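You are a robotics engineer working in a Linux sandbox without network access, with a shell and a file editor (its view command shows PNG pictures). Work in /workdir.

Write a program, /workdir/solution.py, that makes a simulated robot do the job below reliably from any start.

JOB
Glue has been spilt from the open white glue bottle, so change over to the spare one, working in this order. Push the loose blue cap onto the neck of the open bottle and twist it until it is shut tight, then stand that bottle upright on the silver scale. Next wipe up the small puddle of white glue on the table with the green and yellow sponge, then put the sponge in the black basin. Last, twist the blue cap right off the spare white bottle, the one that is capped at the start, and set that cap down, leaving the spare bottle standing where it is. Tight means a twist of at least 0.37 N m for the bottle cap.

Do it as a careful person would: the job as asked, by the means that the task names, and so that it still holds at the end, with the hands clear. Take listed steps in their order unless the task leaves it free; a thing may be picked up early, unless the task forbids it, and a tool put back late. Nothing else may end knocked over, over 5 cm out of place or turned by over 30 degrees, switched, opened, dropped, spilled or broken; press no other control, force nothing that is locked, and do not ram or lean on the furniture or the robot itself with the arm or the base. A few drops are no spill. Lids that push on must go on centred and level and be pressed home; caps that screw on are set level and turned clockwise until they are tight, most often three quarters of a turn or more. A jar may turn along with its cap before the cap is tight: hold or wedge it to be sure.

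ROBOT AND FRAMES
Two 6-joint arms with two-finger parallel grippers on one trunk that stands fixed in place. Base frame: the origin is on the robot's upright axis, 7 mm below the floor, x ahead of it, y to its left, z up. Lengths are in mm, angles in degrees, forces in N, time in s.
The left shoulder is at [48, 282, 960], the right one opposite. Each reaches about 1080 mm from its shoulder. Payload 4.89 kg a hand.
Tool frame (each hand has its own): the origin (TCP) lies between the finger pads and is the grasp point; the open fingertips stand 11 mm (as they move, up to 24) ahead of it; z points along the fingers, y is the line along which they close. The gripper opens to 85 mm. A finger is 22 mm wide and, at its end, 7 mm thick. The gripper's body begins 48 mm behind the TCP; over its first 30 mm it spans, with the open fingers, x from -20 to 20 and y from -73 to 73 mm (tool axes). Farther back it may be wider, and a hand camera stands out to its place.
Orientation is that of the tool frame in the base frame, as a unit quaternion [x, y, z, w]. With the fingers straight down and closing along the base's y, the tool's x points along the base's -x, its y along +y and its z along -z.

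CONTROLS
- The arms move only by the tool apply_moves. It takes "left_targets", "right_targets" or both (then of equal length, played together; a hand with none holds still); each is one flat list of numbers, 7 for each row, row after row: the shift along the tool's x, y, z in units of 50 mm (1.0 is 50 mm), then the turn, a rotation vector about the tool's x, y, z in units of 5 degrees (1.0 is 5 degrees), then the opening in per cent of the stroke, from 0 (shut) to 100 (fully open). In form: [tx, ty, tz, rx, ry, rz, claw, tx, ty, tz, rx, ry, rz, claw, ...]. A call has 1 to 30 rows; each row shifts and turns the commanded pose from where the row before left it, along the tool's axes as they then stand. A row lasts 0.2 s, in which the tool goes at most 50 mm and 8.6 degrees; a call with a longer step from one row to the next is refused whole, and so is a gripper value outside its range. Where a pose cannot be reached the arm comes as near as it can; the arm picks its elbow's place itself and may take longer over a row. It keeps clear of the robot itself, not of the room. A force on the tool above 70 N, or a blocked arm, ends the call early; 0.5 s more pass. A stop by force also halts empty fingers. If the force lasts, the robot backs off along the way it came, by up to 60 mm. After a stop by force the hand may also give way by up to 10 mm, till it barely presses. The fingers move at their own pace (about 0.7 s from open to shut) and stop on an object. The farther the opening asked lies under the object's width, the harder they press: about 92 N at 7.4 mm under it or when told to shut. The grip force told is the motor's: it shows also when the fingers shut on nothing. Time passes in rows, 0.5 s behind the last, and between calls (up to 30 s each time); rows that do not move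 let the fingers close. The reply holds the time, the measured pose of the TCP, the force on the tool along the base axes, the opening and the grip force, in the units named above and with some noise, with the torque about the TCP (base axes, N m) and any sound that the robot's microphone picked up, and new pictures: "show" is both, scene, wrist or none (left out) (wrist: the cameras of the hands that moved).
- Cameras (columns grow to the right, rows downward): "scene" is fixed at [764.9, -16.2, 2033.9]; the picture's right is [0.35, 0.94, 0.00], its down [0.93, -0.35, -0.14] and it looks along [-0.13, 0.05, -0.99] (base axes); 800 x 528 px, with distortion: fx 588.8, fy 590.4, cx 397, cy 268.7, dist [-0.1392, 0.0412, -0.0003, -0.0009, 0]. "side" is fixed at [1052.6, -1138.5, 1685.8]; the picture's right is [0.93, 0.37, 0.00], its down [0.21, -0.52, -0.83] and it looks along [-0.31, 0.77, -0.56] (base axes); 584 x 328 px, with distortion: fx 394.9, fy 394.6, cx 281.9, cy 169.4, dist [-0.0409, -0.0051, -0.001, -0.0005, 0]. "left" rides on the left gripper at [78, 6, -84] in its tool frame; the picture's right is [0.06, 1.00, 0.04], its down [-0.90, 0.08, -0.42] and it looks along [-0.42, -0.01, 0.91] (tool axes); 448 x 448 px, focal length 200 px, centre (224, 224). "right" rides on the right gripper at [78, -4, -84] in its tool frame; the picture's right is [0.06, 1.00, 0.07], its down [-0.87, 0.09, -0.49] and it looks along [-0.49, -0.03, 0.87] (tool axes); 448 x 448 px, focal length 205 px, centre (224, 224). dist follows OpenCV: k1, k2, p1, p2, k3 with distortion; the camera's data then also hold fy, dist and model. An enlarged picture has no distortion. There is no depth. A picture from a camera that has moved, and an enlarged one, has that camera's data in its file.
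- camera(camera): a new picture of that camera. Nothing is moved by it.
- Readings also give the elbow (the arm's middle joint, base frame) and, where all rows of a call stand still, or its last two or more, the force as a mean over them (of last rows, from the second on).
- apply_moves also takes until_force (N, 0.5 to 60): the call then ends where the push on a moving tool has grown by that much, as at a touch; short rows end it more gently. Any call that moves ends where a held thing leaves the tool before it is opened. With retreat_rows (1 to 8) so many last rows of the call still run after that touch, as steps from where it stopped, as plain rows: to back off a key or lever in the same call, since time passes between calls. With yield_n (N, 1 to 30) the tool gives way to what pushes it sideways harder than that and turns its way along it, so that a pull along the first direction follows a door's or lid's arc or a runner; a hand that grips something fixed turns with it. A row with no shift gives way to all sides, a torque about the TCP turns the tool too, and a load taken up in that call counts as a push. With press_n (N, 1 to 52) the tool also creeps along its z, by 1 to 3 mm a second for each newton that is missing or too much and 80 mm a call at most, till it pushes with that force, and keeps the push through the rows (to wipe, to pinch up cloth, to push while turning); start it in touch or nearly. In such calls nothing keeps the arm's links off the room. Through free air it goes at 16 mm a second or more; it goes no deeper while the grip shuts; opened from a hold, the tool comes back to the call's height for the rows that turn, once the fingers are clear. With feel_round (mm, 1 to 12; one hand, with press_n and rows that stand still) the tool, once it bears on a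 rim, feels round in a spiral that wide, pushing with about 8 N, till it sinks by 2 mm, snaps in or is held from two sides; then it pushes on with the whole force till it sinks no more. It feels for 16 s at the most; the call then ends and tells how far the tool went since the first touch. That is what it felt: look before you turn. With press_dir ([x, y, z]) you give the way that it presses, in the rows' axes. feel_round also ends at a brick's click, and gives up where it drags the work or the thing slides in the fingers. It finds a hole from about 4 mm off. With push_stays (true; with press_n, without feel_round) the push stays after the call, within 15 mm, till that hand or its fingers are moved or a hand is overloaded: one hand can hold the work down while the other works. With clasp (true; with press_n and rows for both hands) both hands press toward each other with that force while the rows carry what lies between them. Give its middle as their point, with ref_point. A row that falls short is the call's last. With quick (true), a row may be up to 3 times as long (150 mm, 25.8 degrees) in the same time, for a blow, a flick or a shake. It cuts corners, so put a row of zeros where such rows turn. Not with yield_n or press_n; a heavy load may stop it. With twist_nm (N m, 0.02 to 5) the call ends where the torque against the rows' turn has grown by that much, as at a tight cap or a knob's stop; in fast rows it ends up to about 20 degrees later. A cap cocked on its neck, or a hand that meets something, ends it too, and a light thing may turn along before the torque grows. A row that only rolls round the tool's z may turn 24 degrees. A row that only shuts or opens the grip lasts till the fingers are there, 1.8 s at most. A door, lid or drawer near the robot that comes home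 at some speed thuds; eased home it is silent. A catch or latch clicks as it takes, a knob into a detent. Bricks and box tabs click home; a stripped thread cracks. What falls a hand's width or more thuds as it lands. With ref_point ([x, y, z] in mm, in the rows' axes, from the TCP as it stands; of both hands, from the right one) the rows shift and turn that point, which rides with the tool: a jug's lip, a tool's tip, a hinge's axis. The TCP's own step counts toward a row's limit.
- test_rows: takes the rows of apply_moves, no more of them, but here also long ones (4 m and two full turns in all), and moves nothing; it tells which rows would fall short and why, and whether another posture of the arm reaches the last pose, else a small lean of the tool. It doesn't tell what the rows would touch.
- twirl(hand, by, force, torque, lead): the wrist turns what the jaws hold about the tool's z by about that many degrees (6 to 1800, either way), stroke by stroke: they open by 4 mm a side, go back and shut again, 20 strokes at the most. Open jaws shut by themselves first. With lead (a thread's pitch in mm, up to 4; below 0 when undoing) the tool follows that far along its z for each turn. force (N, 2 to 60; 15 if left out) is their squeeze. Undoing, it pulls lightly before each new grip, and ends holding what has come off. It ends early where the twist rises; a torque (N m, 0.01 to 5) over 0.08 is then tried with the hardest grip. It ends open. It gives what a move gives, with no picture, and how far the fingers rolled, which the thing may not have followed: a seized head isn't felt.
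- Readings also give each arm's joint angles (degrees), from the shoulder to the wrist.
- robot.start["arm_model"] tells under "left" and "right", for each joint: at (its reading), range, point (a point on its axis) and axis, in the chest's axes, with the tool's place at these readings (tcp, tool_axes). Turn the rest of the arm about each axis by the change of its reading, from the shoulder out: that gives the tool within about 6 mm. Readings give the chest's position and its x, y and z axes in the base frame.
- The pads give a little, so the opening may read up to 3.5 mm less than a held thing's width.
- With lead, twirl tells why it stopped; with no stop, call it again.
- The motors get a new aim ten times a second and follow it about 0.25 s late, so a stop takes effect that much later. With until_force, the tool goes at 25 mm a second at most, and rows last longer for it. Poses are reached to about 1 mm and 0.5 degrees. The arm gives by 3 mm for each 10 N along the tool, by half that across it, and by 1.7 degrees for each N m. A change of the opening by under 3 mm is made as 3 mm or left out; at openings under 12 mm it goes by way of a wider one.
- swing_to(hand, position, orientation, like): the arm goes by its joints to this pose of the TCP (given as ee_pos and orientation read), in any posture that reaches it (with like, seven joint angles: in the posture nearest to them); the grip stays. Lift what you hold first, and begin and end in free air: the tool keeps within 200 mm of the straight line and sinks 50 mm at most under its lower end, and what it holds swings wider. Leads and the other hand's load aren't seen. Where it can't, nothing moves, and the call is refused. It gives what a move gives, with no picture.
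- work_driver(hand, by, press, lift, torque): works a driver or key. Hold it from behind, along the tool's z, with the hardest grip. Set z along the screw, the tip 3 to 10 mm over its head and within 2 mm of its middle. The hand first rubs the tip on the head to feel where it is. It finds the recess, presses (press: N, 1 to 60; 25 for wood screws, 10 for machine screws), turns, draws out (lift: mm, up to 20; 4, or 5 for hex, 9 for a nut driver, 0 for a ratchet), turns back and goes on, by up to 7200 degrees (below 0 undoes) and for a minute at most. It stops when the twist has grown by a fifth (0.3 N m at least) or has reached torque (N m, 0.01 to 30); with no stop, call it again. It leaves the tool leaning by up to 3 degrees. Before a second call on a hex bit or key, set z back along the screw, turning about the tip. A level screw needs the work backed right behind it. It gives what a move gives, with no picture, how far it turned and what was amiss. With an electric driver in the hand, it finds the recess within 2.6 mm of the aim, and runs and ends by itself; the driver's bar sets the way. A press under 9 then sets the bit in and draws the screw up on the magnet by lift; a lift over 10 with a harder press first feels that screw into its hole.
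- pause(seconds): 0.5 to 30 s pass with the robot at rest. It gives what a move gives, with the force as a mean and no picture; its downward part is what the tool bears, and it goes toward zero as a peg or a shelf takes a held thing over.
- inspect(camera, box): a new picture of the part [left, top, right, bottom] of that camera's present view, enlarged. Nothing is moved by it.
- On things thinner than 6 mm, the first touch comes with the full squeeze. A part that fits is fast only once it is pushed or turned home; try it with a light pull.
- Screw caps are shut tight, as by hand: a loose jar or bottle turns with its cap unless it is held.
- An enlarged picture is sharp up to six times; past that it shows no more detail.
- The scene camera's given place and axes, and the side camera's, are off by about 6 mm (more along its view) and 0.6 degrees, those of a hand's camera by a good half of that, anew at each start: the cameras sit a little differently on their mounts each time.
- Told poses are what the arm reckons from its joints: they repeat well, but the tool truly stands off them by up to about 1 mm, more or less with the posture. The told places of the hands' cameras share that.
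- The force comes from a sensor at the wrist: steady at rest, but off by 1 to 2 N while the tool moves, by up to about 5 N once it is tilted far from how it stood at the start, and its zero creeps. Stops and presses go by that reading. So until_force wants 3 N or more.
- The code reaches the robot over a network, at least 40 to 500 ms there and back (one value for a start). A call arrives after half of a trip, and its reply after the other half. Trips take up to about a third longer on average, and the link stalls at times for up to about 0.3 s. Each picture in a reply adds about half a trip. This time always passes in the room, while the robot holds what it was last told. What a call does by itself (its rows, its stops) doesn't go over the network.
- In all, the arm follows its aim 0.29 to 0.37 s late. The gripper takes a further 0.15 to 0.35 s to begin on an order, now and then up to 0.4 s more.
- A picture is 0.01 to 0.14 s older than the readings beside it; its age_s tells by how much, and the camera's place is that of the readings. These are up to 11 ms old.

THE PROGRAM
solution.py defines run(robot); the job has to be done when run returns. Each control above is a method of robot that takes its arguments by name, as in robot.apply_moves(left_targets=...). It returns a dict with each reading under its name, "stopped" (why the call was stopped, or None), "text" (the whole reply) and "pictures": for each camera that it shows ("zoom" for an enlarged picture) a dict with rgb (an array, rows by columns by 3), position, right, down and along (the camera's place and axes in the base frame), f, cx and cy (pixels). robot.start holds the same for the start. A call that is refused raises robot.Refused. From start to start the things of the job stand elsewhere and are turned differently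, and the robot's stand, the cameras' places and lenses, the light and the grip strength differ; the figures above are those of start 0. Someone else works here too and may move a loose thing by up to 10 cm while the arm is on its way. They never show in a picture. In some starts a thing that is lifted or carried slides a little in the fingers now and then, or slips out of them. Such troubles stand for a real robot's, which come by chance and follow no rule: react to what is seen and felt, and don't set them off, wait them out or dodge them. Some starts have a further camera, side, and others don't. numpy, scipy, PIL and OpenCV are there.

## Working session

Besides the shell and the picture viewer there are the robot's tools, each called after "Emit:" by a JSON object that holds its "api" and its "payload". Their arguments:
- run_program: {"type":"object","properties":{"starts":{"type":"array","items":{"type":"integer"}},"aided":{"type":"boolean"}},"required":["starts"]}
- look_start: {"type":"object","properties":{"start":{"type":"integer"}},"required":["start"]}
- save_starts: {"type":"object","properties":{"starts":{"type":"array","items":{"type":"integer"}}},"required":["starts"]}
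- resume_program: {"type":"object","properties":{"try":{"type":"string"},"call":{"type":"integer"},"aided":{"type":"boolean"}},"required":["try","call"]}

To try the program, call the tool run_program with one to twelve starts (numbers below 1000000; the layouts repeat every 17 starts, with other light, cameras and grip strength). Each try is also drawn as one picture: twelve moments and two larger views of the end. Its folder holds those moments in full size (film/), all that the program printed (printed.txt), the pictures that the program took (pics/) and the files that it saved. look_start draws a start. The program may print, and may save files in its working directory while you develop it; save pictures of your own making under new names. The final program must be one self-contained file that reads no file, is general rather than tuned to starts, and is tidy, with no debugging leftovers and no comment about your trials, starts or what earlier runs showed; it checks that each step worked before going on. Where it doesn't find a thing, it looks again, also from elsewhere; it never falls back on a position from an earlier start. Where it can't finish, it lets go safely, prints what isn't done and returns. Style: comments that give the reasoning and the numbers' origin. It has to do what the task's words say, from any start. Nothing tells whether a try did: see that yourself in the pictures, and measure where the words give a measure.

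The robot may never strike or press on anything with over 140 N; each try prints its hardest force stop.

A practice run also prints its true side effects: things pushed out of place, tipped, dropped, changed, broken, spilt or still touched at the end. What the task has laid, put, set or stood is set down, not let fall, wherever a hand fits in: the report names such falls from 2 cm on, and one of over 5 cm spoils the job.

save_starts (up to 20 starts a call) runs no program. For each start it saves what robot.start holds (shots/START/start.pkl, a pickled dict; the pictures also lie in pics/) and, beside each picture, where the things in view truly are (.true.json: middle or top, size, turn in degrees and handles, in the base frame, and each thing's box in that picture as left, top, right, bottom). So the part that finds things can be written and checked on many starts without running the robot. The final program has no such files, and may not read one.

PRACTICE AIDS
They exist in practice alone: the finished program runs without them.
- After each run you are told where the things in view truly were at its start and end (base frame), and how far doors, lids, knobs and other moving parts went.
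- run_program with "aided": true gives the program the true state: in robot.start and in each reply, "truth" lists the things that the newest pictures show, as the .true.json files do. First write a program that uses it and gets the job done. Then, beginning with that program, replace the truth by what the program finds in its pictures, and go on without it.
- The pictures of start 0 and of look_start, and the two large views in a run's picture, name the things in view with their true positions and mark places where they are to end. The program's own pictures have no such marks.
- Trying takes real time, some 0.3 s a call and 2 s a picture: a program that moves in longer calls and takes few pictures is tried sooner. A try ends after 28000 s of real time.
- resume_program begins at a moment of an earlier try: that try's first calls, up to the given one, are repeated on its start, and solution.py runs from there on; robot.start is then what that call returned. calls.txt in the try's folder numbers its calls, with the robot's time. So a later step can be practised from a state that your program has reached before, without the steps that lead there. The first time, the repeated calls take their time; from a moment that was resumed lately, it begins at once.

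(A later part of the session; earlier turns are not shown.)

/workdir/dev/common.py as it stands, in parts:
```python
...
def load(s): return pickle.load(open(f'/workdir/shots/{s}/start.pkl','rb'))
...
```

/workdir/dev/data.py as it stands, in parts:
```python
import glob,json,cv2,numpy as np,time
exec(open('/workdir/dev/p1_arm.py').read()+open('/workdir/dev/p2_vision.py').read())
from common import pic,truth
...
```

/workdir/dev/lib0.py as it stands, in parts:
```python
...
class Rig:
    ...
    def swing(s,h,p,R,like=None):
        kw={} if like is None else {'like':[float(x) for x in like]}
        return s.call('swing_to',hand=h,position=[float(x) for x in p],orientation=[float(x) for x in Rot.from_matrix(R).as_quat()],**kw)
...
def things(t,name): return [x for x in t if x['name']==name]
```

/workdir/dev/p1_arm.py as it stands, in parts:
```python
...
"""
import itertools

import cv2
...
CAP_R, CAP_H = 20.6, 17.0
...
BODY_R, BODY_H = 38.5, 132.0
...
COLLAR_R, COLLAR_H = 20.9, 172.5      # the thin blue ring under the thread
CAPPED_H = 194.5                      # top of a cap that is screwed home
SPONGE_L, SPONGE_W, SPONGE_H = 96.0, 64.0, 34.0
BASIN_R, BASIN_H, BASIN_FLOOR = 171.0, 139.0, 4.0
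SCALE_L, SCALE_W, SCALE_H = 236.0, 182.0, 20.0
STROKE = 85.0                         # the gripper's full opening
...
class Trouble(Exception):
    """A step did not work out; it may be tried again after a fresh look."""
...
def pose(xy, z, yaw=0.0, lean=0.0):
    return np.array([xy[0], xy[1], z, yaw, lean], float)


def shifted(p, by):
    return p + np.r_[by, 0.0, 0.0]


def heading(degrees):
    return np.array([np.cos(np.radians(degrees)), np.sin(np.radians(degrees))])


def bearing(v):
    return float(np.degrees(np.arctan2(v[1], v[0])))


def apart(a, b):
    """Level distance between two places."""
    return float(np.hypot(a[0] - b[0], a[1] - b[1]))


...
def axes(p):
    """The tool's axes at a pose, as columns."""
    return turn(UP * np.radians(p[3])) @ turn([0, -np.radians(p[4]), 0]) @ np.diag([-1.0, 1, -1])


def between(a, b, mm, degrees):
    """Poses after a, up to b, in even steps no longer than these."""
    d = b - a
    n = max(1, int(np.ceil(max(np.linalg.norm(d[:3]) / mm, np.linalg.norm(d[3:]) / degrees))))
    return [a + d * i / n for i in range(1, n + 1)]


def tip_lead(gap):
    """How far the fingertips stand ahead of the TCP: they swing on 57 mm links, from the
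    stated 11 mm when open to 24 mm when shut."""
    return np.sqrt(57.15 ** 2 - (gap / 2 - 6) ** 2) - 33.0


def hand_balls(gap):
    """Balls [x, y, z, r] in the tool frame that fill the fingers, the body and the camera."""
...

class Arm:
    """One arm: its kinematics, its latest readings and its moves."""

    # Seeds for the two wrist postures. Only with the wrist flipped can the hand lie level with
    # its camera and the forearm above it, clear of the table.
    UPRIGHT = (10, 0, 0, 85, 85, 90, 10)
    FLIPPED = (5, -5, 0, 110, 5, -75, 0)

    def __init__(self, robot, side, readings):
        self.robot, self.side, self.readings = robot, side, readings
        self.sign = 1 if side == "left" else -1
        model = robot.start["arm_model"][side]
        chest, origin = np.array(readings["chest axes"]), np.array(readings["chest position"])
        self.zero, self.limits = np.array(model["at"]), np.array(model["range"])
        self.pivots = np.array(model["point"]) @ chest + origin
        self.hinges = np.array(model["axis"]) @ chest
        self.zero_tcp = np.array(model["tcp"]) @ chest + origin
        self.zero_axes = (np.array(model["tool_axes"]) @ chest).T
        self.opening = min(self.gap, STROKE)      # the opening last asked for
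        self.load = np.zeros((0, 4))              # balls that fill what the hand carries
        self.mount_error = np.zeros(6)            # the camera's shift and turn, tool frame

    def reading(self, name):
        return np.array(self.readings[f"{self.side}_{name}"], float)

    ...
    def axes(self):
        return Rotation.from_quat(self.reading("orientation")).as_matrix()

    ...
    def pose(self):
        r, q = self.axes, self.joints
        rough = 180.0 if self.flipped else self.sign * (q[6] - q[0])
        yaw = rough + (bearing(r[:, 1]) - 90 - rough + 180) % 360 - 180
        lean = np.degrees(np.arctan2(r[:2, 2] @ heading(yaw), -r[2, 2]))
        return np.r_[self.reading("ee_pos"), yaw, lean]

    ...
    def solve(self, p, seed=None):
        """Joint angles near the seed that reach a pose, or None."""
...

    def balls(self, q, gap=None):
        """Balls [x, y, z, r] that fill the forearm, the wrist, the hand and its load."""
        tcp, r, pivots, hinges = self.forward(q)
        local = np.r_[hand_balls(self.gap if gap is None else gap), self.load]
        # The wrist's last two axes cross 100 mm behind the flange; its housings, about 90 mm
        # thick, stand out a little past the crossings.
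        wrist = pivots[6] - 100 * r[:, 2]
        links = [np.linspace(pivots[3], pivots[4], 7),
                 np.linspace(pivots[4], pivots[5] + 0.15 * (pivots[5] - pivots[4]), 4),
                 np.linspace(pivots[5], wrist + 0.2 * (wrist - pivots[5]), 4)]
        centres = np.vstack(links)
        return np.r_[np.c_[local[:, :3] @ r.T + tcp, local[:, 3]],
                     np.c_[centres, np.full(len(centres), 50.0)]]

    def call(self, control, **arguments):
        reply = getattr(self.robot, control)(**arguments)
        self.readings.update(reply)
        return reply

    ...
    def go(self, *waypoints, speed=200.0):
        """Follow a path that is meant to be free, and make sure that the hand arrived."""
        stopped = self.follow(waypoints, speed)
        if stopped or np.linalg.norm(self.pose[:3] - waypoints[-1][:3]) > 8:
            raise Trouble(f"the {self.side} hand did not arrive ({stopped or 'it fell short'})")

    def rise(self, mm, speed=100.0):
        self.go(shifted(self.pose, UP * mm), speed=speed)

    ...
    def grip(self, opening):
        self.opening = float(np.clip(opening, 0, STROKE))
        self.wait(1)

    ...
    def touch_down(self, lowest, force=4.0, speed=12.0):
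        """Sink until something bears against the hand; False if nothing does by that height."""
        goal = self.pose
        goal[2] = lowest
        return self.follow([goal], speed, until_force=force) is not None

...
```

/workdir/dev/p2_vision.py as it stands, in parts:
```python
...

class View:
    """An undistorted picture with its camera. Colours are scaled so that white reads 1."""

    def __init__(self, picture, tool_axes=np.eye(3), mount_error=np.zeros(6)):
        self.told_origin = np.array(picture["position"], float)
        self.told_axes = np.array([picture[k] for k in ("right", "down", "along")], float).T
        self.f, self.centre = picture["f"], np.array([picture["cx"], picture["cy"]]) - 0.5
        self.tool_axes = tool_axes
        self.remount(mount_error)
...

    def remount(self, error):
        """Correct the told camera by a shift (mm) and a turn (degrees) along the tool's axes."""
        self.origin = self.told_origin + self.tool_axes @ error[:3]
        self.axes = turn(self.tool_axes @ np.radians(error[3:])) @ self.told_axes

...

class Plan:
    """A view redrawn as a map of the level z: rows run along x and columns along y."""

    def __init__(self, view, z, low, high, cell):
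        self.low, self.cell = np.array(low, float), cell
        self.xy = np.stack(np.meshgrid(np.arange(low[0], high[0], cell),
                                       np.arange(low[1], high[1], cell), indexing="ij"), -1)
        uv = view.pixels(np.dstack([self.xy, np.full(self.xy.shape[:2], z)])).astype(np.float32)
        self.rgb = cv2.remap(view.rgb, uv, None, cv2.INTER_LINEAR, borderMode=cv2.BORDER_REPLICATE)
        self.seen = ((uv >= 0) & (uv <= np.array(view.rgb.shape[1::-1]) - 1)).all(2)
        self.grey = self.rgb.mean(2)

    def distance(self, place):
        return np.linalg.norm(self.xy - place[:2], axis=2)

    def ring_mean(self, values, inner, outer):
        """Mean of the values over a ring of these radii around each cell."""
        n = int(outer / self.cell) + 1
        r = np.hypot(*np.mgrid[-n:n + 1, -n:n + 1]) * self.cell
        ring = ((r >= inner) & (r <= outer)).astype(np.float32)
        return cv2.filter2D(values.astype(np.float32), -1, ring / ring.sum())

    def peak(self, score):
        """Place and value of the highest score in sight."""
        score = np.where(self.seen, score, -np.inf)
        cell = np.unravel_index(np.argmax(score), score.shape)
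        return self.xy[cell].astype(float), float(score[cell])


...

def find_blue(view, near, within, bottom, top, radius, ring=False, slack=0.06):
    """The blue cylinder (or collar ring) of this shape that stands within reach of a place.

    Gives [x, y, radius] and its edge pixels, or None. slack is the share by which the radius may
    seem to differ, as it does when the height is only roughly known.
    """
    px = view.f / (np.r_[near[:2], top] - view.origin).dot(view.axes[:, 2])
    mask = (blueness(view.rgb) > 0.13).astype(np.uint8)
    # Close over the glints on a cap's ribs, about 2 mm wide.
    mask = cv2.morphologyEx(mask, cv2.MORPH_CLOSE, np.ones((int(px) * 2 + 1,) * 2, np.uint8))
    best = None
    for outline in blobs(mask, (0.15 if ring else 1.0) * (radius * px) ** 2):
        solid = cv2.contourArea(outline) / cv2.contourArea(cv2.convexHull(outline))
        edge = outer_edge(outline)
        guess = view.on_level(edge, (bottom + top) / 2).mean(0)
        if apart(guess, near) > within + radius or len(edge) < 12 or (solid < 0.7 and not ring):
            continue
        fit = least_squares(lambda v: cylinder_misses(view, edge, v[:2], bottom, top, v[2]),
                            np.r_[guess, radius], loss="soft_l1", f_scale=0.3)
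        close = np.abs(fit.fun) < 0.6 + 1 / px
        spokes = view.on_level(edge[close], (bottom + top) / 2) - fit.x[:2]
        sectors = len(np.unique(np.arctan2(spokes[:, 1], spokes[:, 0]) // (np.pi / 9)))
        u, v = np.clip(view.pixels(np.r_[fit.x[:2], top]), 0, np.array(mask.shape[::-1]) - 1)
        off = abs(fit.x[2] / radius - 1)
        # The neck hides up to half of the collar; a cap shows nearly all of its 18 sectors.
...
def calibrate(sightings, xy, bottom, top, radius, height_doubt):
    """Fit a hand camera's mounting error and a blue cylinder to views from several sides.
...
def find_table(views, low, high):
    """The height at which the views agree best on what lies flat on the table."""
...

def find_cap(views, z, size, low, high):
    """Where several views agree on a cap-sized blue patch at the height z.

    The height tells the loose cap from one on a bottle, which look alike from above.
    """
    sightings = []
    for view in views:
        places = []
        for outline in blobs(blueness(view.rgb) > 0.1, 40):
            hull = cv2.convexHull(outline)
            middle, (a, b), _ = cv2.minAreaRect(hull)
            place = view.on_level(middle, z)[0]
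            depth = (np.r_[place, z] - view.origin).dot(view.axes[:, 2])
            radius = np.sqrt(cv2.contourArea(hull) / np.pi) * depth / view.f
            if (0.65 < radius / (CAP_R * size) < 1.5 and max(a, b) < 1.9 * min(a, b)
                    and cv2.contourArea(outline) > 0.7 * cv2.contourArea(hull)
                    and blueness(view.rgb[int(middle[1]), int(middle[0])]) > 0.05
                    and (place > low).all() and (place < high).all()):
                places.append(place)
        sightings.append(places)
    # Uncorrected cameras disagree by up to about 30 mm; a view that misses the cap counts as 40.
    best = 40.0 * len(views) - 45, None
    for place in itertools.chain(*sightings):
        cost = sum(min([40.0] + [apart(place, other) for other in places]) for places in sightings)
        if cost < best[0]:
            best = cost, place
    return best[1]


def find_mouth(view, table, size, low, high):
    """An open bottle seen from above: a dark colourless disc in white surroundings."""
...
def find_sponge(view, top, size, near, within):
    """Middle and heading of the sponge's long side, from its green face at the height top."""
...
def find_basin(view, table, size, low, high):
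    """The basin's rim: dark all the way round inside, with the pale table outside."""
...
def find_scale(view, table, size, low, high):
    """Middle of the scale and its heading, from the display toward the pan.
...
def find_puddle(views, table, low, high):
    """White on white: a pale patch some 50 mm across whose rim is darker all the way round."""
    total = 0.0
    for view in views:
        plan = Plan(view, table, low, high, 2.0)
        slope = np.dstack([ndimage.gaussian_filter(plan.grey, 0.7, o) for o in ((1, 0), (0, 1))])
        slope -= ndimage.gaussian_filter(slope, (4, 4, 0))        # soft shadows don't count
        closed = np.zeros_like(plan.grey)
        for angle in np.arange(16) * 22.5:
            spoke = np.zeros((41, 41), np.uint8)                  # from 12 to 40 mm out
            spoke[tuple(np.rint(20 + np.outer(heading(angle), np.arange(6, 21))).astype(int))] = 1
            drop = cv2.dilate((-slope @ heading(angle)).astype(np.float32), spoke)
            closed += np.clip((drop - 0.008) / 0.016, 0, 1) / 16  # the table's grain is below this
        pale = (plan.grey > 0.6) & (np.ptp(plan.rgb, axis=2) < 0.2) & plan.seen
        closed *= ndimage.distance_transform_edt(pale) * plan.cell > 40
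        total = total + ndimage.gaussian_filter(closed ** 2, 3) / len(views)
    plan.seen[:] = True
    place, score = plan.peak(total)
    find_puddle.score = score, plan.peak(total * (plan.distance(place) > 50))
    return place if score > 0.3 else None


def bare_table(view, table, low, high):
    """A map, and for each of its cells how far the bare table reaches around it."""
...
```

```bash
cd /workdir && python3 - <<'E'
import re
p=open('dev/p1_arm.py').read()
p=p.replace('''        self.opening = min(self.gap, STROKE)      # the opening last asked for
        self.load = np.zeros((0, 4))              # balls that fill what the hand carries
        self.mount_error = np.zeros(6)            # the camera's shift and turn, tool frame
''','''        self.first_tcp, self.first_axes = self.reading("ee_pos"), self.axes
        self.mount_error = np.zeros(6)            # the camera's shift and turn, tool frame
        self.opening = min(self.gap, STROKE)      # the opening last asked for
        self.load = None
''')
p=p.replace('''        local = np.r_[hand_balls(self.gap if gap is None else gap), self.load]
''','''        local = hand_balls(self.gap if gap is None else gap)
        if self.load:
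            local = np.r_[local, self.load.balls]
''')
p=p.replace('''class Arm:
''','''# What a hand carries: its name, its width between the fingers, how far its underside hangs below
# the TCP, and balls that fill it.
Load = collections.namedtuple("Load", "name width hang balls")


class Arm:
''')
p=p.replace("import itertools\n","import collections\nimport itertools\n")
p=p.replace('''    def rise(self, mm''','''    def swing(self, p, seed):
        """Change the wrist's posture on the way to a pose."""
        self.call("swing_to", hand=self.side, position=p[:3].tolist(),
                  orientation=Rotation.from_matrix(axes(p)).as_quat().tolist(),
                  like=self.solve(p, seed).tolist())

    def rise(self, mm''')
p=p.replace('''    def balls(self, q, gap=None):''','''    def outward(self, xy):
        """The bearing of a place from the arm's foot."""
        return bearing(xy[:2] - self.pivots[0, :2])

    def drawn_in(self, p, mm):
        return shifted(p, np.r_[-mm * heading(self.outward(p)), 0.0])

    def within_reach(self, p):
        """A standpoint for looking, drawn in as far as it has to be."""
        for mm in range(0, 300, 10):
            if self.solve(self.drawn_in(p, mm), self.UPRIGHT) is not None:
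                return self.drawn_in(p, mm)
        raise Trouble(f"the {self.side} hand can't get near enough")

    def balls(self, q, gap=None):''')
open('dev/p1_arm.py','w').write(p)
v=open('dev/p2_vision.py').read()
v=v.replace('''    find_puddle.score = score, plan.peak(total * (plan.distance(place) > 50))\n''','')
v=v.replace('''def find_cap(views, z, size, low, high):
    """Where several views agree on a cap-sized blue patch at the height z.
''','''def find_caps(views, z, size, low, high):
    """Places where several views agree on a cap-sized blue patch at the height z, the best first.
''')
v=v.replace('''    best = 40.0 * len(views) - 45, None
    for place in itertools.chain(*sightings):
        cost = sum(min([40.0] + [apart(place, other) for other in places]) for places in sightings)
        if cost < best[0]:
            best = cost, place
    return best[1]
''','''    def discord(place):
        return sum(min([40.0] + [apart(place, other) for other in places]) for places in sightings)

    caps = []
    for place in sorted(itertools.chain(*sightings), key=discord):
        if discord(place) < 40 * len(views) - 45 and all(apart(place, cap) > 40 for cap in caps):
            caps.append(place)
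    return caps
''').replace('''        sightings.append(places)
    # Unc''','''        sightings.append(places)

    # Unc''')
open('dev/p2_vision.py','w').write(v)
E
cat > dev/p3_bench.py <<'E'


# ---------------------------------------------------------------------------------------------
# The bench: what stands where, and how the arms move among it

LOW, HIGH = (450, -650), (1000, 700)  # the strip of table that the arms can work on
ROOM = 25.0                           # a gap to the next thing that needs no further thought
TIGHT_ROOM = 5.0                      # the least gap that the measured places can vouch for

# Upright rings [along, across, inner radius, outer radius, height] that enclose each thing.
BOTTLE_RINGS = [[0, 0, 0, BODY_R, 150], [0, 0, 0, 30, 170], [0, 0, 0, COLLAR_R, CAPPED_H]]
RINGS = {
    "used bottle": BOTTLE_RINGS,
    "spare bottle": BOTTLE_RINGS,
    "cap": [[0, 0, 0, CAP_R, CAP_H]],
    "sponge": [[along, 0, 0, 42, SPONGE_H] for along in (-20, 20)],
    "puddle": [[0, 0, 0, 45, 1]],
    "basin": [[0, 0, BASIN_R - 20 * k, BASIN_R + 3, BASIN_H * (4 - k) / 3] for k in (1, 2, 3)],
    "scale": [[SCALE_L * i / 8, SCALE_W * k / 6, 0, 21, SCALE_H]
              for i in np.arange(-3.5, 4) for k in np.arange(-2.5, 3)],
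}
BOTTLES = ("used bottle", "spare bottle")


def first(results):
    return next((result for result in results if result is not None), None)


def backed_off(p, mm):
    """A level hand's pose, so far back from the thing that it points at."""
    return shifted(p, np.r_[mm * heading(p[3]), 0.0])


class Bench:
    def __init__(self, robot):
        self.robot = robot
        readings = dict(robot.start)
        self.left, self.right = self.arms = [Arm(robot, s, readings) for s in ("left", "right")]
        self.forget()

    def forget(self):
        self.table, self.size = None, None
        self.places = {}                          # name: [x, y], with a heading if it has one
        self.capped = {"used bottle": False, "spare bottle": True}
        self.scene, self.scene_error = None, np.zeros(6)
        for arm in self.arms:
            arm.mount_error = np.zeros(6)

    def other(self, arm):
        return self.right if arm is self.left else self.left

    @property
    def overhead(self):
        """A height of the TCP at which the fingers clear even a bottle on the scale."""
        return self.table + (SCALE_H + CAPPED_H) * self.size + 45

    def ground(self, xy):
        """Height of what a thing would stand on at this place."""
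        scale, basin = self.places.get("scale"), self.places.get("basin")
        if scale is not None:
            local = np.array([heading(scale[2]), heading(scale[2] + 90)]) @ (xy[:2] - scale[:2])
            if (np.abs(local) < np.array([SCALE_L, SCALE_W]) * self.size / 2).all():
                return self.table + SCALE_H * self.size
        if basin is not None and apart(xy, basin) < BASIN_R * self.size:
            return self.table + BASIN_FLOOR * self.size
        return self.table

    # Moving

    def obstacles(self, ignore=()):
        """Rings [x, y, inner radius, outer radius, top] around the things that aren't carried."""
        skip = set(ignore) | {arm.load.name for arm in self.arms if arm.load}
        parts = [np.zeros((0, 5))]
        for name in self.places.keys() - skip:
            place, rings = np.r_[self.places[name], 0.0], np.array(RINGS[name]) * self.size
            frame = np.array([heading(place[2]), heading(place[2] + 90)])
            foot = self.table if name in ("scale", "basin") else self.ground(place)
            parts.append(np.c_[place[:2] + rings[:, :2] @ frame, rings[:, 2:4], foot + rings[:, 4]])
        return np.vstack(parts)

    def clearance(self, arm, waypoints, ignore=(), gap=None):
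        """The least gap, up to ROOM, to the things and the other arm along a path.

        It is minus infinity where the path leaves the arm's reach.
        """
        rings, mate = self.obstacles(ignore), self.other(arm)
        others = mate.balls(mate.joints)
        poses = [p for a, b in zip(waypoints, waypoints[1:]) for p in between(a, b, 20, 12)]
        least, q = ROOM, arm.FLIPPED if waypoints[0][4] < -60 else arm.UPRIGHT
        for p in waypoints[:1] + poses:
            q = arm.solve(p, q)
            if q is None:
                return -np.inf
            balls = arm.balls(q, gap)[:, None]
            out = np.linalg.norm(balls[..., :2] - rings[:, :2], axis=2)
            beside = np.maximum(np.maximum(rings[:, 2] - out, out - rings[:, 3]), 0)
            to_things = np.hypot(beside, np.maximum(balls[..., 2] - rings[:, 4], 0))
            to_arm = np.linalg.norm(balls[..., :3] - others[:, :3], axis=2) - others[:, 3]
            least = min(least, (np.c_[to_things, to_arm] - balls[..., 3]).min())
        return least

    def travel(self, arm, goal, ignore=(), low=False):
        """Go up, across and down to a pose: over everything, or with low no higher than needed."""
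        start = arm.pose
        wanted = min(self.clearance(arm, [p], ignore) for p in (start, goal)) - 3
        cruise = min(start[2], goal[2]) if low else self.overhead
        for higher, inward in itertools.product((0, 25, 50, 100, 160, 230), (0, 40, 100)):
            route = [arm.drawn_in(pose(p, max(p[2], cruise + higher), *p[3:]), inward)
                     for p in (start, goal)] + [goal]
            if self.clearance(arm, [start] + route, ignore) > wanted:
                return arm.go(*route, speed=120 if arm.load else 200)
        raise Trouble(f"the {arm.side} arm has no clear way")

    def park(self, arm, shift=(0, 0, 0)):
        """Rest an empty hand before the table's edge, out of the scene camera's way and with its
        own camera on the work."""
        rest = pose([480 + shift[0], arm.sign * (300 + shift[1])], 1200 + shift[2], -arm.sign * 25, 25)
        if arm.flipped:
            self.travel(arm, self.level_rest(arm))
            arm.swing(rest, arm.UPRIGHT)
        elif self.table is None:
            arm.go(rest)
        elif np.abs(arm.pose - rest).max() > 3:
            self.travel(arm, rest)

    def level_rest(self, arm):
        """Where a hand changes its posture, well above and before the things."""
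        return pose([540, arm.sign * 220], self.overhead + 90, 180 - arm.sign * 25, -82)

    def plan_descent(self, arm, xy, z, yaws, gap, ignore):
        """Of these yaws, the pose with the most room on its way down; None if none has enough."""
        best = TIGHT_ROOM - 2, None
        for yaw in sorted(yaws, key=lambda yaw: abs(yaw - arm.outward(xy))):
            goal = pose(xy, z, yaw)
            room = self.clearance(arm, [pose(xy, max(z, self.overhead), yaw), goal], ignore, gap)
            if room > best[0] + 2:
                best = room, goal
            if room == ROOM:
                break
        return best[1]

    def plan_hold(self, arm, name, xy):
        """The level grip on a bottle's body that has the most room; None if none has enough."""
        best = TIGHT_ROOM - 2, None
        # Only from the robot's side of the table: what stands farther back is not on the map.
        for way in sorted(range(-90, 91, 5), key=lambda way: abs(way - arm.outward(xy))):
            # High on the straight wall and pitched 8 degrees down, the wrist clears the table.
            goal = pose(xy, self.ground(xy) + 100 * self.size, 180 + way, -82)
            ready = backed_off(goal, 110)
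            path = [pose(ready, self.overhead, *ready[3:]), ready, goal]
            room = self.clearance(arm, path, [name], STROKE)
            if room > best[0] + 2:
                best = room, goal
            if room == ROOM:
                break
        return best[1]

    def free_spots(self, near, radius, ignore=()):
        """Places with so much bare table around them, the nearest first."""
        plan, bare = bare_table(self.scene, self.table, LOW, HIGH)
        for ring in self.obstacles(ignore):
            bare = np.minimum(bare, plan.distance(ring) - ring[3])
        spots = plan.xy[::8, ::8][bare[::8, ::8] >= radius]
        return sorted(spots, key=lambda spot: apart(spot, near))[:60]

    def plan_landing(self, arm, near, radius, height, gap):
        """A pose at this height over a free spot that the hand can come down on."""
        goal = first(self.plan_descent(arm, spot, self.table + height, range(-120, 121, 30), gap, ())
                     for spot in self.free_spots(near, radius))
        if goal is None:
            raise Trouble("no free spot on the table is in reach")
        return goal

    # Looking

    def look(self, arm, centre, reach):
        """An enlarged view of the box centre +- reach, by an arm's camera or else the scene's."""
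        camera = arm.side if arm else "scene"
        told = self.robot.start["pictures"][camera]
        corners = np.array(centre) + np.array(list(itertools.product((-1, 1), repeat=3))) * reach
        if arm:                                   # take the box along to the camera's told place
            corners = (corners - arm.pose[:3]) @ arm.axes @ arm.first_axes.T + arm.first_tcp
        pixels, frame = Camera(told).pixels(corners), np.array(np.shape(told["rgb"])[1::-1])
        near = np.clip(pixels.min(0), 0, frame - 20)
        box = np.r_[near, np.clip(pixels.max(0), near + 20, frame)].astype(int).tolist()
        picture = self.left.call("inspect", camera=camera, box=box)["pictures"]["zoom"]
        if arm:
            return View(picture, arm.axes, arm.mount_error)
        return View(picture, mount_error=self.scene_error)

    def look_down(self):
        self.scene = self.look(None, (720, 20, 800), (220, 600, 0))
        return self.scene

    def survey(self, *needed):
        """Park the empty hands and map the table; look from elsewhere while a thing is missing."""
        for shift in ((0, 0, 0), (-50, 120, 30), (20, -130, 0)):
            for arm in self.arms:
                self.park(arm, shift)
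            views = [self.look_down()] + [self.look(arm, (720, arm.sign * 80, 880), (160, 250, 130))
                                          for arm in self.arms]
            if self.table is None:
                self.table = find_table(views, LOW, HIGH)
                self.size = (self.table - 7) / 812        # the table is 812 mm high at size 1
            missing = set(needed) - self.recognise(views, "puddle" in needed)
            if not missing:
                return
        raise Trouble("can't find the " + " or the ".join(sorted(missing)))

    def recognise(self, views, with_puddle):
        """Put what these views show on the map; gives the names of those things."""
        table, size = self.table, self.size
        found = {
            "scale": first(find_scale(view, table, size, LOW, HIGH) for view in views),
            "basin": first(find_basin(view, table, size, LOW, HIGH) for view in views),
            "sponge": first(find_sponge(view, table + SPONGE_H * size, size, (700, -100), 550)
                            for view in views),
            "cap": first(find_caps(views, table + 10, size, LOW, HIGH)),
            "puddle": find_puddle(views, table, LOW, HIGH) if with_puddle else None,
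        }
        # Half way between a cap's height on the table and on the scale serves for both.
        level = CAPPED_H - 10 + SCALE_H / 2 * bool(self.places)
        tops = [(xy, True) for xy in find_caps(views, table + level * size, size, LOW, HIGH)]
        mouth = first(find_mouth(view, table, size, LOW, HIGH) for view in views)
        tops += [] if mouth is None else [(mouth, False)]
        # The bottles differ only by the cap at first, and by where they last stood later on.
        claims = [(apart(xy, self.places[name]) if name in self.places else rank, name, rank)
                  for name in BOTTLES for rank, (xy, capped) in enumerate(tops)
                  if name in self.places or capped == self.capped[name]]
        taken = set()
        for distance, name, rank in sorted(claims):
            if distance < 150 and name not in found and rank not in taken:
                found[name], self.capped[name] = tops[rank]
                taken.add(rank)
        found = {name: place for name, place in found.items() if place is not None}
        self.places.update(found)
        return set(found)

    def blue_part(self, name):
        """Bottom, top and radius of a thing's blue part, and whether that is only the collar."""
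        bottom, top, radius = ((0, CAP_H, CAP_R) if name == "cap" else
                               (COLLAR_H - 1, CAPPED_H, CAP_R) if self.capped[name] else
                               (COLLAR_H - 1, COLLAR_H + 1, COLLAR_R))
        foot = self.ground(self.places[name])
        return (foot + bottom * self.size, foot + top * self.size, radius * self.size,
                name != "cap" and not self.capped[name])

    def sight(self, arm, name, within):
        """A thing's place by a hand's camera, if it lies within so much of its place on the map."""
        near, size = self.places[name][:2], self.size
        if name == "sponge":
            top = self.ground(near) + SPONGE_H * size
            view = self.look(arm, [*near, top], (within + 60, within + 60, 10))
            return find_sponge(view, top, size, near, within)
        if name in ("scale", "basin"):
            find, height = (find_scale, SCALE_H) if name == "scale" else (find_basin, BASIN_H)
            reach = within + 185
            view = self.look(arm, [*near, self.table + height * size], (reach, reach, 0))
            place = find(view, self.table, size, near - reach, near + reach)
            return place if place is not None and apart(place, near) < within else None
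        bottom, top, radius, ring = self.blue_part(name)
        view = self.look(arm, [*near, (bottom + top) / 2], (within + 25, within + 25, 12))
        twins = [self.places[other] for other in BOTTLES if other != name]
        found = find_blue(view, near, within, bottom, top, radius, ring, avoid=twins)
        return found and found[0][:2]

    def measure(self, arm, name, allowed):
        """Bring a thing's place up to date; it is trouble if it has changed by more than allowed.

        Others may shift things by up to 100 mm, so that is how far around it is looked for.
        """
        place = first(self.sight(arm, name, within) for within in (20, 125))
        if place is None:
            raise Trouble(f"the {name} is not where it was")
        moved, self.places[name] = apart(place, self.places[name]), place
        if moved > allowed:
            raise Trouble(f"the {name} is {moved:.0f} mm from where it was")

    def circle(self, arm, name, height_doubt):
        """View a bottle's top from four sides to true up the hand's camera.

        Gives the rise and the size factor of its blue part over what was assumed.
        """
        xy, (bottom, top, radius, ring) = self.places[name], self.blue_part(name)
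        out, sightings = arm.outward(xy), []
        for yaw, up, back in ((0, 90, 65), (90, 55, 15), (-90, 55, 15), (0, 50, 15)):
            stand = pose(xy, self.table + CAPPED_H * self.size + up, out + yaw)
            self.travel(arm, arm.within_reach(arm.drawn_in(stand, back)), low=bool(sightings))
            for within in (20, 125):
                view = self.look(arm, [*xy, top], (within + 25, within + 25, 12))
                found = find_blue(view, xy, within + 10, bottom, top, radius, ring, slack=0.2)
                if found:
                    xy = found[0][:2]
                    sightings.append((view, found[1]))
                    break
        if len(sightings) < 3:
            raise Trouble(f"the {arm.side} camera can't make out the {name}")
        error, fit, miss = calibrate(sightings, xy, bottom, top, radius, height_doubt)
        if miss > 0.8 or np.abs(error[:3]).max() > 15:
            raise Trouble(f"the views of the {name} disagree")
        arm.mount_error, self.places[name] = error, fit[:2]
        return fit[2:]

    def gauge(self):
        """Find everything, and true up the cameras, the things' size and the table's height."""
        self.forget()
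        self.survey(*RINGS)
        rise, factor = self.circle(self.left, "used bottle", 30)
        self.table += rise + COLLAR_H * self.size * (1 - factor)
        self.size *= factor
        self.park(self.left)
        neck = self.places["used bottle"]
        mouth = find_mouth(self.look_down(), self.table, self.size, neck - 80, neck + 80)
        if mouth is None or apart(mouth, neck) > 45:
            raise Trouble("the scene camera and the hand's camera disagree")
        self.scene_error[:2] = neck - mouth
        self.survey(*RINGS)

        # Views from above can't tell a low table from a camera that sits high; a touch can.
        arm, tips = self.left, tip_lead(20)
        goal = self.plan_landing(arm, self.places["cap"], 35, tips + 25, 20)
        arm.grip(20)
        self.travel(arm, goal)
        if not arm.touch_down(self.table + tips - 20, force=5, speed=10):
            raise Trouble("the table is not where it was seen")
        rise = arm.pose[2] - tips - self.table
        self.table += rise
        arm.mount_error[2] -= rise
        arm.rise(30)
        self.park(arm)
        self.circle(self.right, "spare bottle", 0.7)
E
python3 - <<'E'
v=open('/workdir/dev/p2_vision.py').read()
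old=v[v.index('class View:'):v.index('    def remount')]
v=v.replace(old,'''class Camera:
    """A pinhole camera, from the data that come with a picture."""

    def __init__(self, picture, tool_axes=np.eye(3), mount_error=np.zeros(6)):
        self.told_origin = np.array(picture["position"], float)
        self.told_axes = np.array([picture[k] for k in ("right", "down", "along")], float).T
        self.f, self.centre = picture["f"], np.array([picture["cx"], picture["cy"]]) - 0.5
        self.tool_axes = tool_axes
        self.remount(mount_error)

''')
v=v.replace('''class Plan:
''','''class View(Camera):
    """An undistorted picture with its camera. Colours are scaled so that white reads 1."""

    def __init__(self, picture, tool_axes=np.eye(3), mount_error=np.zeros(6)):
        super().__init__(picture, tool_axes, mount_error)
        rgb = cv2.GaussianBlur(np.asarray(picture["rgb"], np.float32), (0, 0), 0.7)
        # The palest fifth of any view here is table or bottle; clipped pixels hide the cast.
        palest = rgb[rgb.min(2) >= np.percentile(rgb.min(2), 80)]
        unclipped = palest[palest.max(1) < 250]
        self.rgb = rgb / np.maximum(np.median(unclipped if len(unclipped) > 200 else palest, 0), 1)


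class Plan:
''')
v=v.replace("ring=False, slack=0.06):","ring=False, slack=0.06, avoid=()):")
v=v.replace('''    seem to differ, as it does when the height is only roughly known.
''','''    seem to differ, as it does when the height is only roughly known. avoid lists the places of
    other things that look the same.
''')
v=v.replace('''        if apart(guess, near) > within + radius or len(edge) < 12 or (solid < 0.7 and not ring):
''','''        if (apart(guess, near) > within + radius or len(edge) < 12 or (solid < 0.7 and not ring)
                or any(apart(guess, place) < 30 for place in avoid)):
''')
open('/workdir/dev/p2_vision.py','w').write(v)
import pickle,numpy as np
s=pickle.load(open('/workdir/shots/0/start.pkl','rb'));print(s['arm_model']['left']['range'],s['arm_model']['right']['range'])
E
awk '/^def things/{f=1;next} f' runs/006_start0/solution.py; cat runs/005_start0/printed.txt | cut -c1-260 | head -30
```

```text
[[-170.0, 170.0], [-95.0, 112.0], [0.0, 0.0], [2.0, 164.0], [-66.0, 273.0], [-170.0, 170.0], [-175.0, 175.0]] [[-170.0, 170.0], [-95.0, 112.0], [0.0, 0.0], [2.0, 164.0], [-66.0, 273.0], [-170.0, 170.0], [-175.0, 175.0]]
def run(robot):
    g=Rig(robot);L='left';Rr='right';g.open[Rr]=66/.85
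    def tr(tag,n=('glue bottle','bottle cap')):
        r=robot.camera(camera='side');print(tag,[(x['centre'],x.get('yaw'),x.get('tilt'),x.get('top_z')) for x in r['truth'] if x['name'] in n])
    z0=822
    g.still(L,1,gap=0);g.still(Rr,1,gap=85);R=g.R(Rr);g.move(Rr,g.pos(Rr)-R[:,2]*120)
    p=g.pos(L);g.move(L,p+UP*35,step=15);g.say('lift',L);tr('lift')
    g.move(L,[757,370,p[2]+35],down(),step=20);g.say('over',L);tr('over');g.pic(L)
    r=g.move(L,[757,370,p[2]+10],down(),step=2,until_force=6);g.say('down',L);tr('down')
    g.still(L,1,gap=70);g.move(L,g.pos(L)+UP*60);g.pic(L);g.move(L,[500,300,1150])
    g.move(Rr,[560,-150,1150],level(30,10));g.swing(Rr,[520,-150,1150],down(),[10,0,0,80,80,90,10]);g.say('sw',Rr)
    g.move(Rr,[667,-118,z0+120],down(3));g.pic(Rr)
    g.move(Rr,[667,-118,z0+33],down(3));g.still(Rr,1,gap=56);g.say('g56',Rr);tr('sp',['sponge']);g.still(Rr,1,gap=48);g.say('g48',Rr);tr('sp',['sponge']);g.pic(Rr)
    g.move(Rr,[667,-118,z0+50],down(3));g.say('up',Rr);tr('sp',['sponge'])
    g.move(Rr,[682,-75,z0+40],down(3))
    r=g.still(Rr,4,press_n=6);g.say('press',Rr);tr('sp',['sponge'])
    r=g.move(Rr,g.pos(Rr)+[0,140,0],step=10,press_n=6);g.say('wipe',Rr);print(extra(r));tr('sp',['sponge']);g.pic(Rr)
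    g.move(Rr,g.pos(Rr)+[0,0,60]);g.pic(Rr)
    print('.'*1500)
hold right t 29.1 p [795.0, 78.7, 897.2] F [-2.6, -2.1, -1.0] M [0.23, -0.11, 0.21] gap 70.8 56.7 q [29.3, 50.8, 0.0, 68.4, 19.2, -104.2, 2.5] None
pre left t 33.6 p [794.7, 79.1, 1042.9] F [-0.2, 0.3, 0.1] M [-0.02, -0.01, 0.0] gap 42.4 88.3 q [15.3, 46.5, 0.0, 38.7, 85.2, 89.9, 165.3] None
['the left tool went since the first touch: [-0.5, 0.0, 0.1]']
   [([795.0, 79.0, 918.0], 119.0, 0), ([795.0, 79.0, 1011.0], 8.0, 0)]
0 53.5 [794.6, 79.2, 1027.5] [1.3, 0.3, 8.6] 0.0 0.22 133.5 []
  [([795.0, 79.0, 918.0], 119.0, 0), ([795.0, 79.0, 1011.0], -24.0, 0)]
1 55.0 [794.6, 78.8, 1027.1] [2.2, 0.5, 6.1] 0.0 0.23 101.5 []
2 56.5 [794.6, 79.2, 1026.8] [3.5, -0.2, 8.0] 0.02 0.25 69.4 []
3 58.0 [794.7, 78.9, 1026.3] [2.9, 0.1, 6.7] 0.01 0.21 37.5 []
  [([795.0, 79.0, 918.0], 119.0, 0), ([794.0, 79.0, 1010.0], -120.0, 0)]
4 59.6 [794.7, 79.0, 1025.9] [3.2, -0.7, 6.6] 0.01 0.21 5.6 []
5 61.1 [794.7, 79.0, 1025.4] [2.6, -1.5, 6.8] 0.0 0.17 -26.7 []
6 62.7 [794.8, 78.8, 1025.0] [2.4, -0.5, 5.7] 0.01 0.2 -58.7 []
  [([795.0, 79.0, 918.0], 119.0, 0), ([794.0, 79.0, 1009.0], 144.0, 0)]
7 64.3 [795.1, 78.5, 1024.6] [0.7, -1.1, 7.7] 0.06 0.19 -90.6 []
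8 65.6 [795.1, 78.1, 1024.6] [0.7, 0.4, 0.7] -0.08 0.26 -106.0 ['stopped in row 4 (left hand): the torque grew by the amount asked; the commanded pose is now the measured one']
  [([795.0, 77.0, 918.0], 118.0, 0), ([795.0, 78.0, 1008.0], 100.0, 0)]
twirl left t 78.8 p [795.2, 78.2, 1024.8] F [-0.4, -0.1, -0.1] M [0.01, -0.04, 0.0] gap 61.9 0.0 q [15.4, 45.6, 0.0, 43.1, 89.7, 89.8, -110.9] the twist at the wrist rose to the torque asked for
 right t 78.8 p [794.7, 77.6, 897.1] F [-1.2, -0.5, -1.0] M [0.35, 0.05, 0.16] gap 70.8 54.2 q [29.7, 51.0, 0.0, 68.1, 19.0, -105.6, 2.6] the twist at the wrist rose to the torque asked for
['fingers rolled: 1.0', 'strokes: 2', 'stopped: the twist at the wrist rose to the torque asked for']
twirled [([795.0, 78.0, 918.0], 118.0, 0), ([795.0, 78.0, 1008.0], 98.0, 0)]
....................................................................................................................................................................................................................................................................
```

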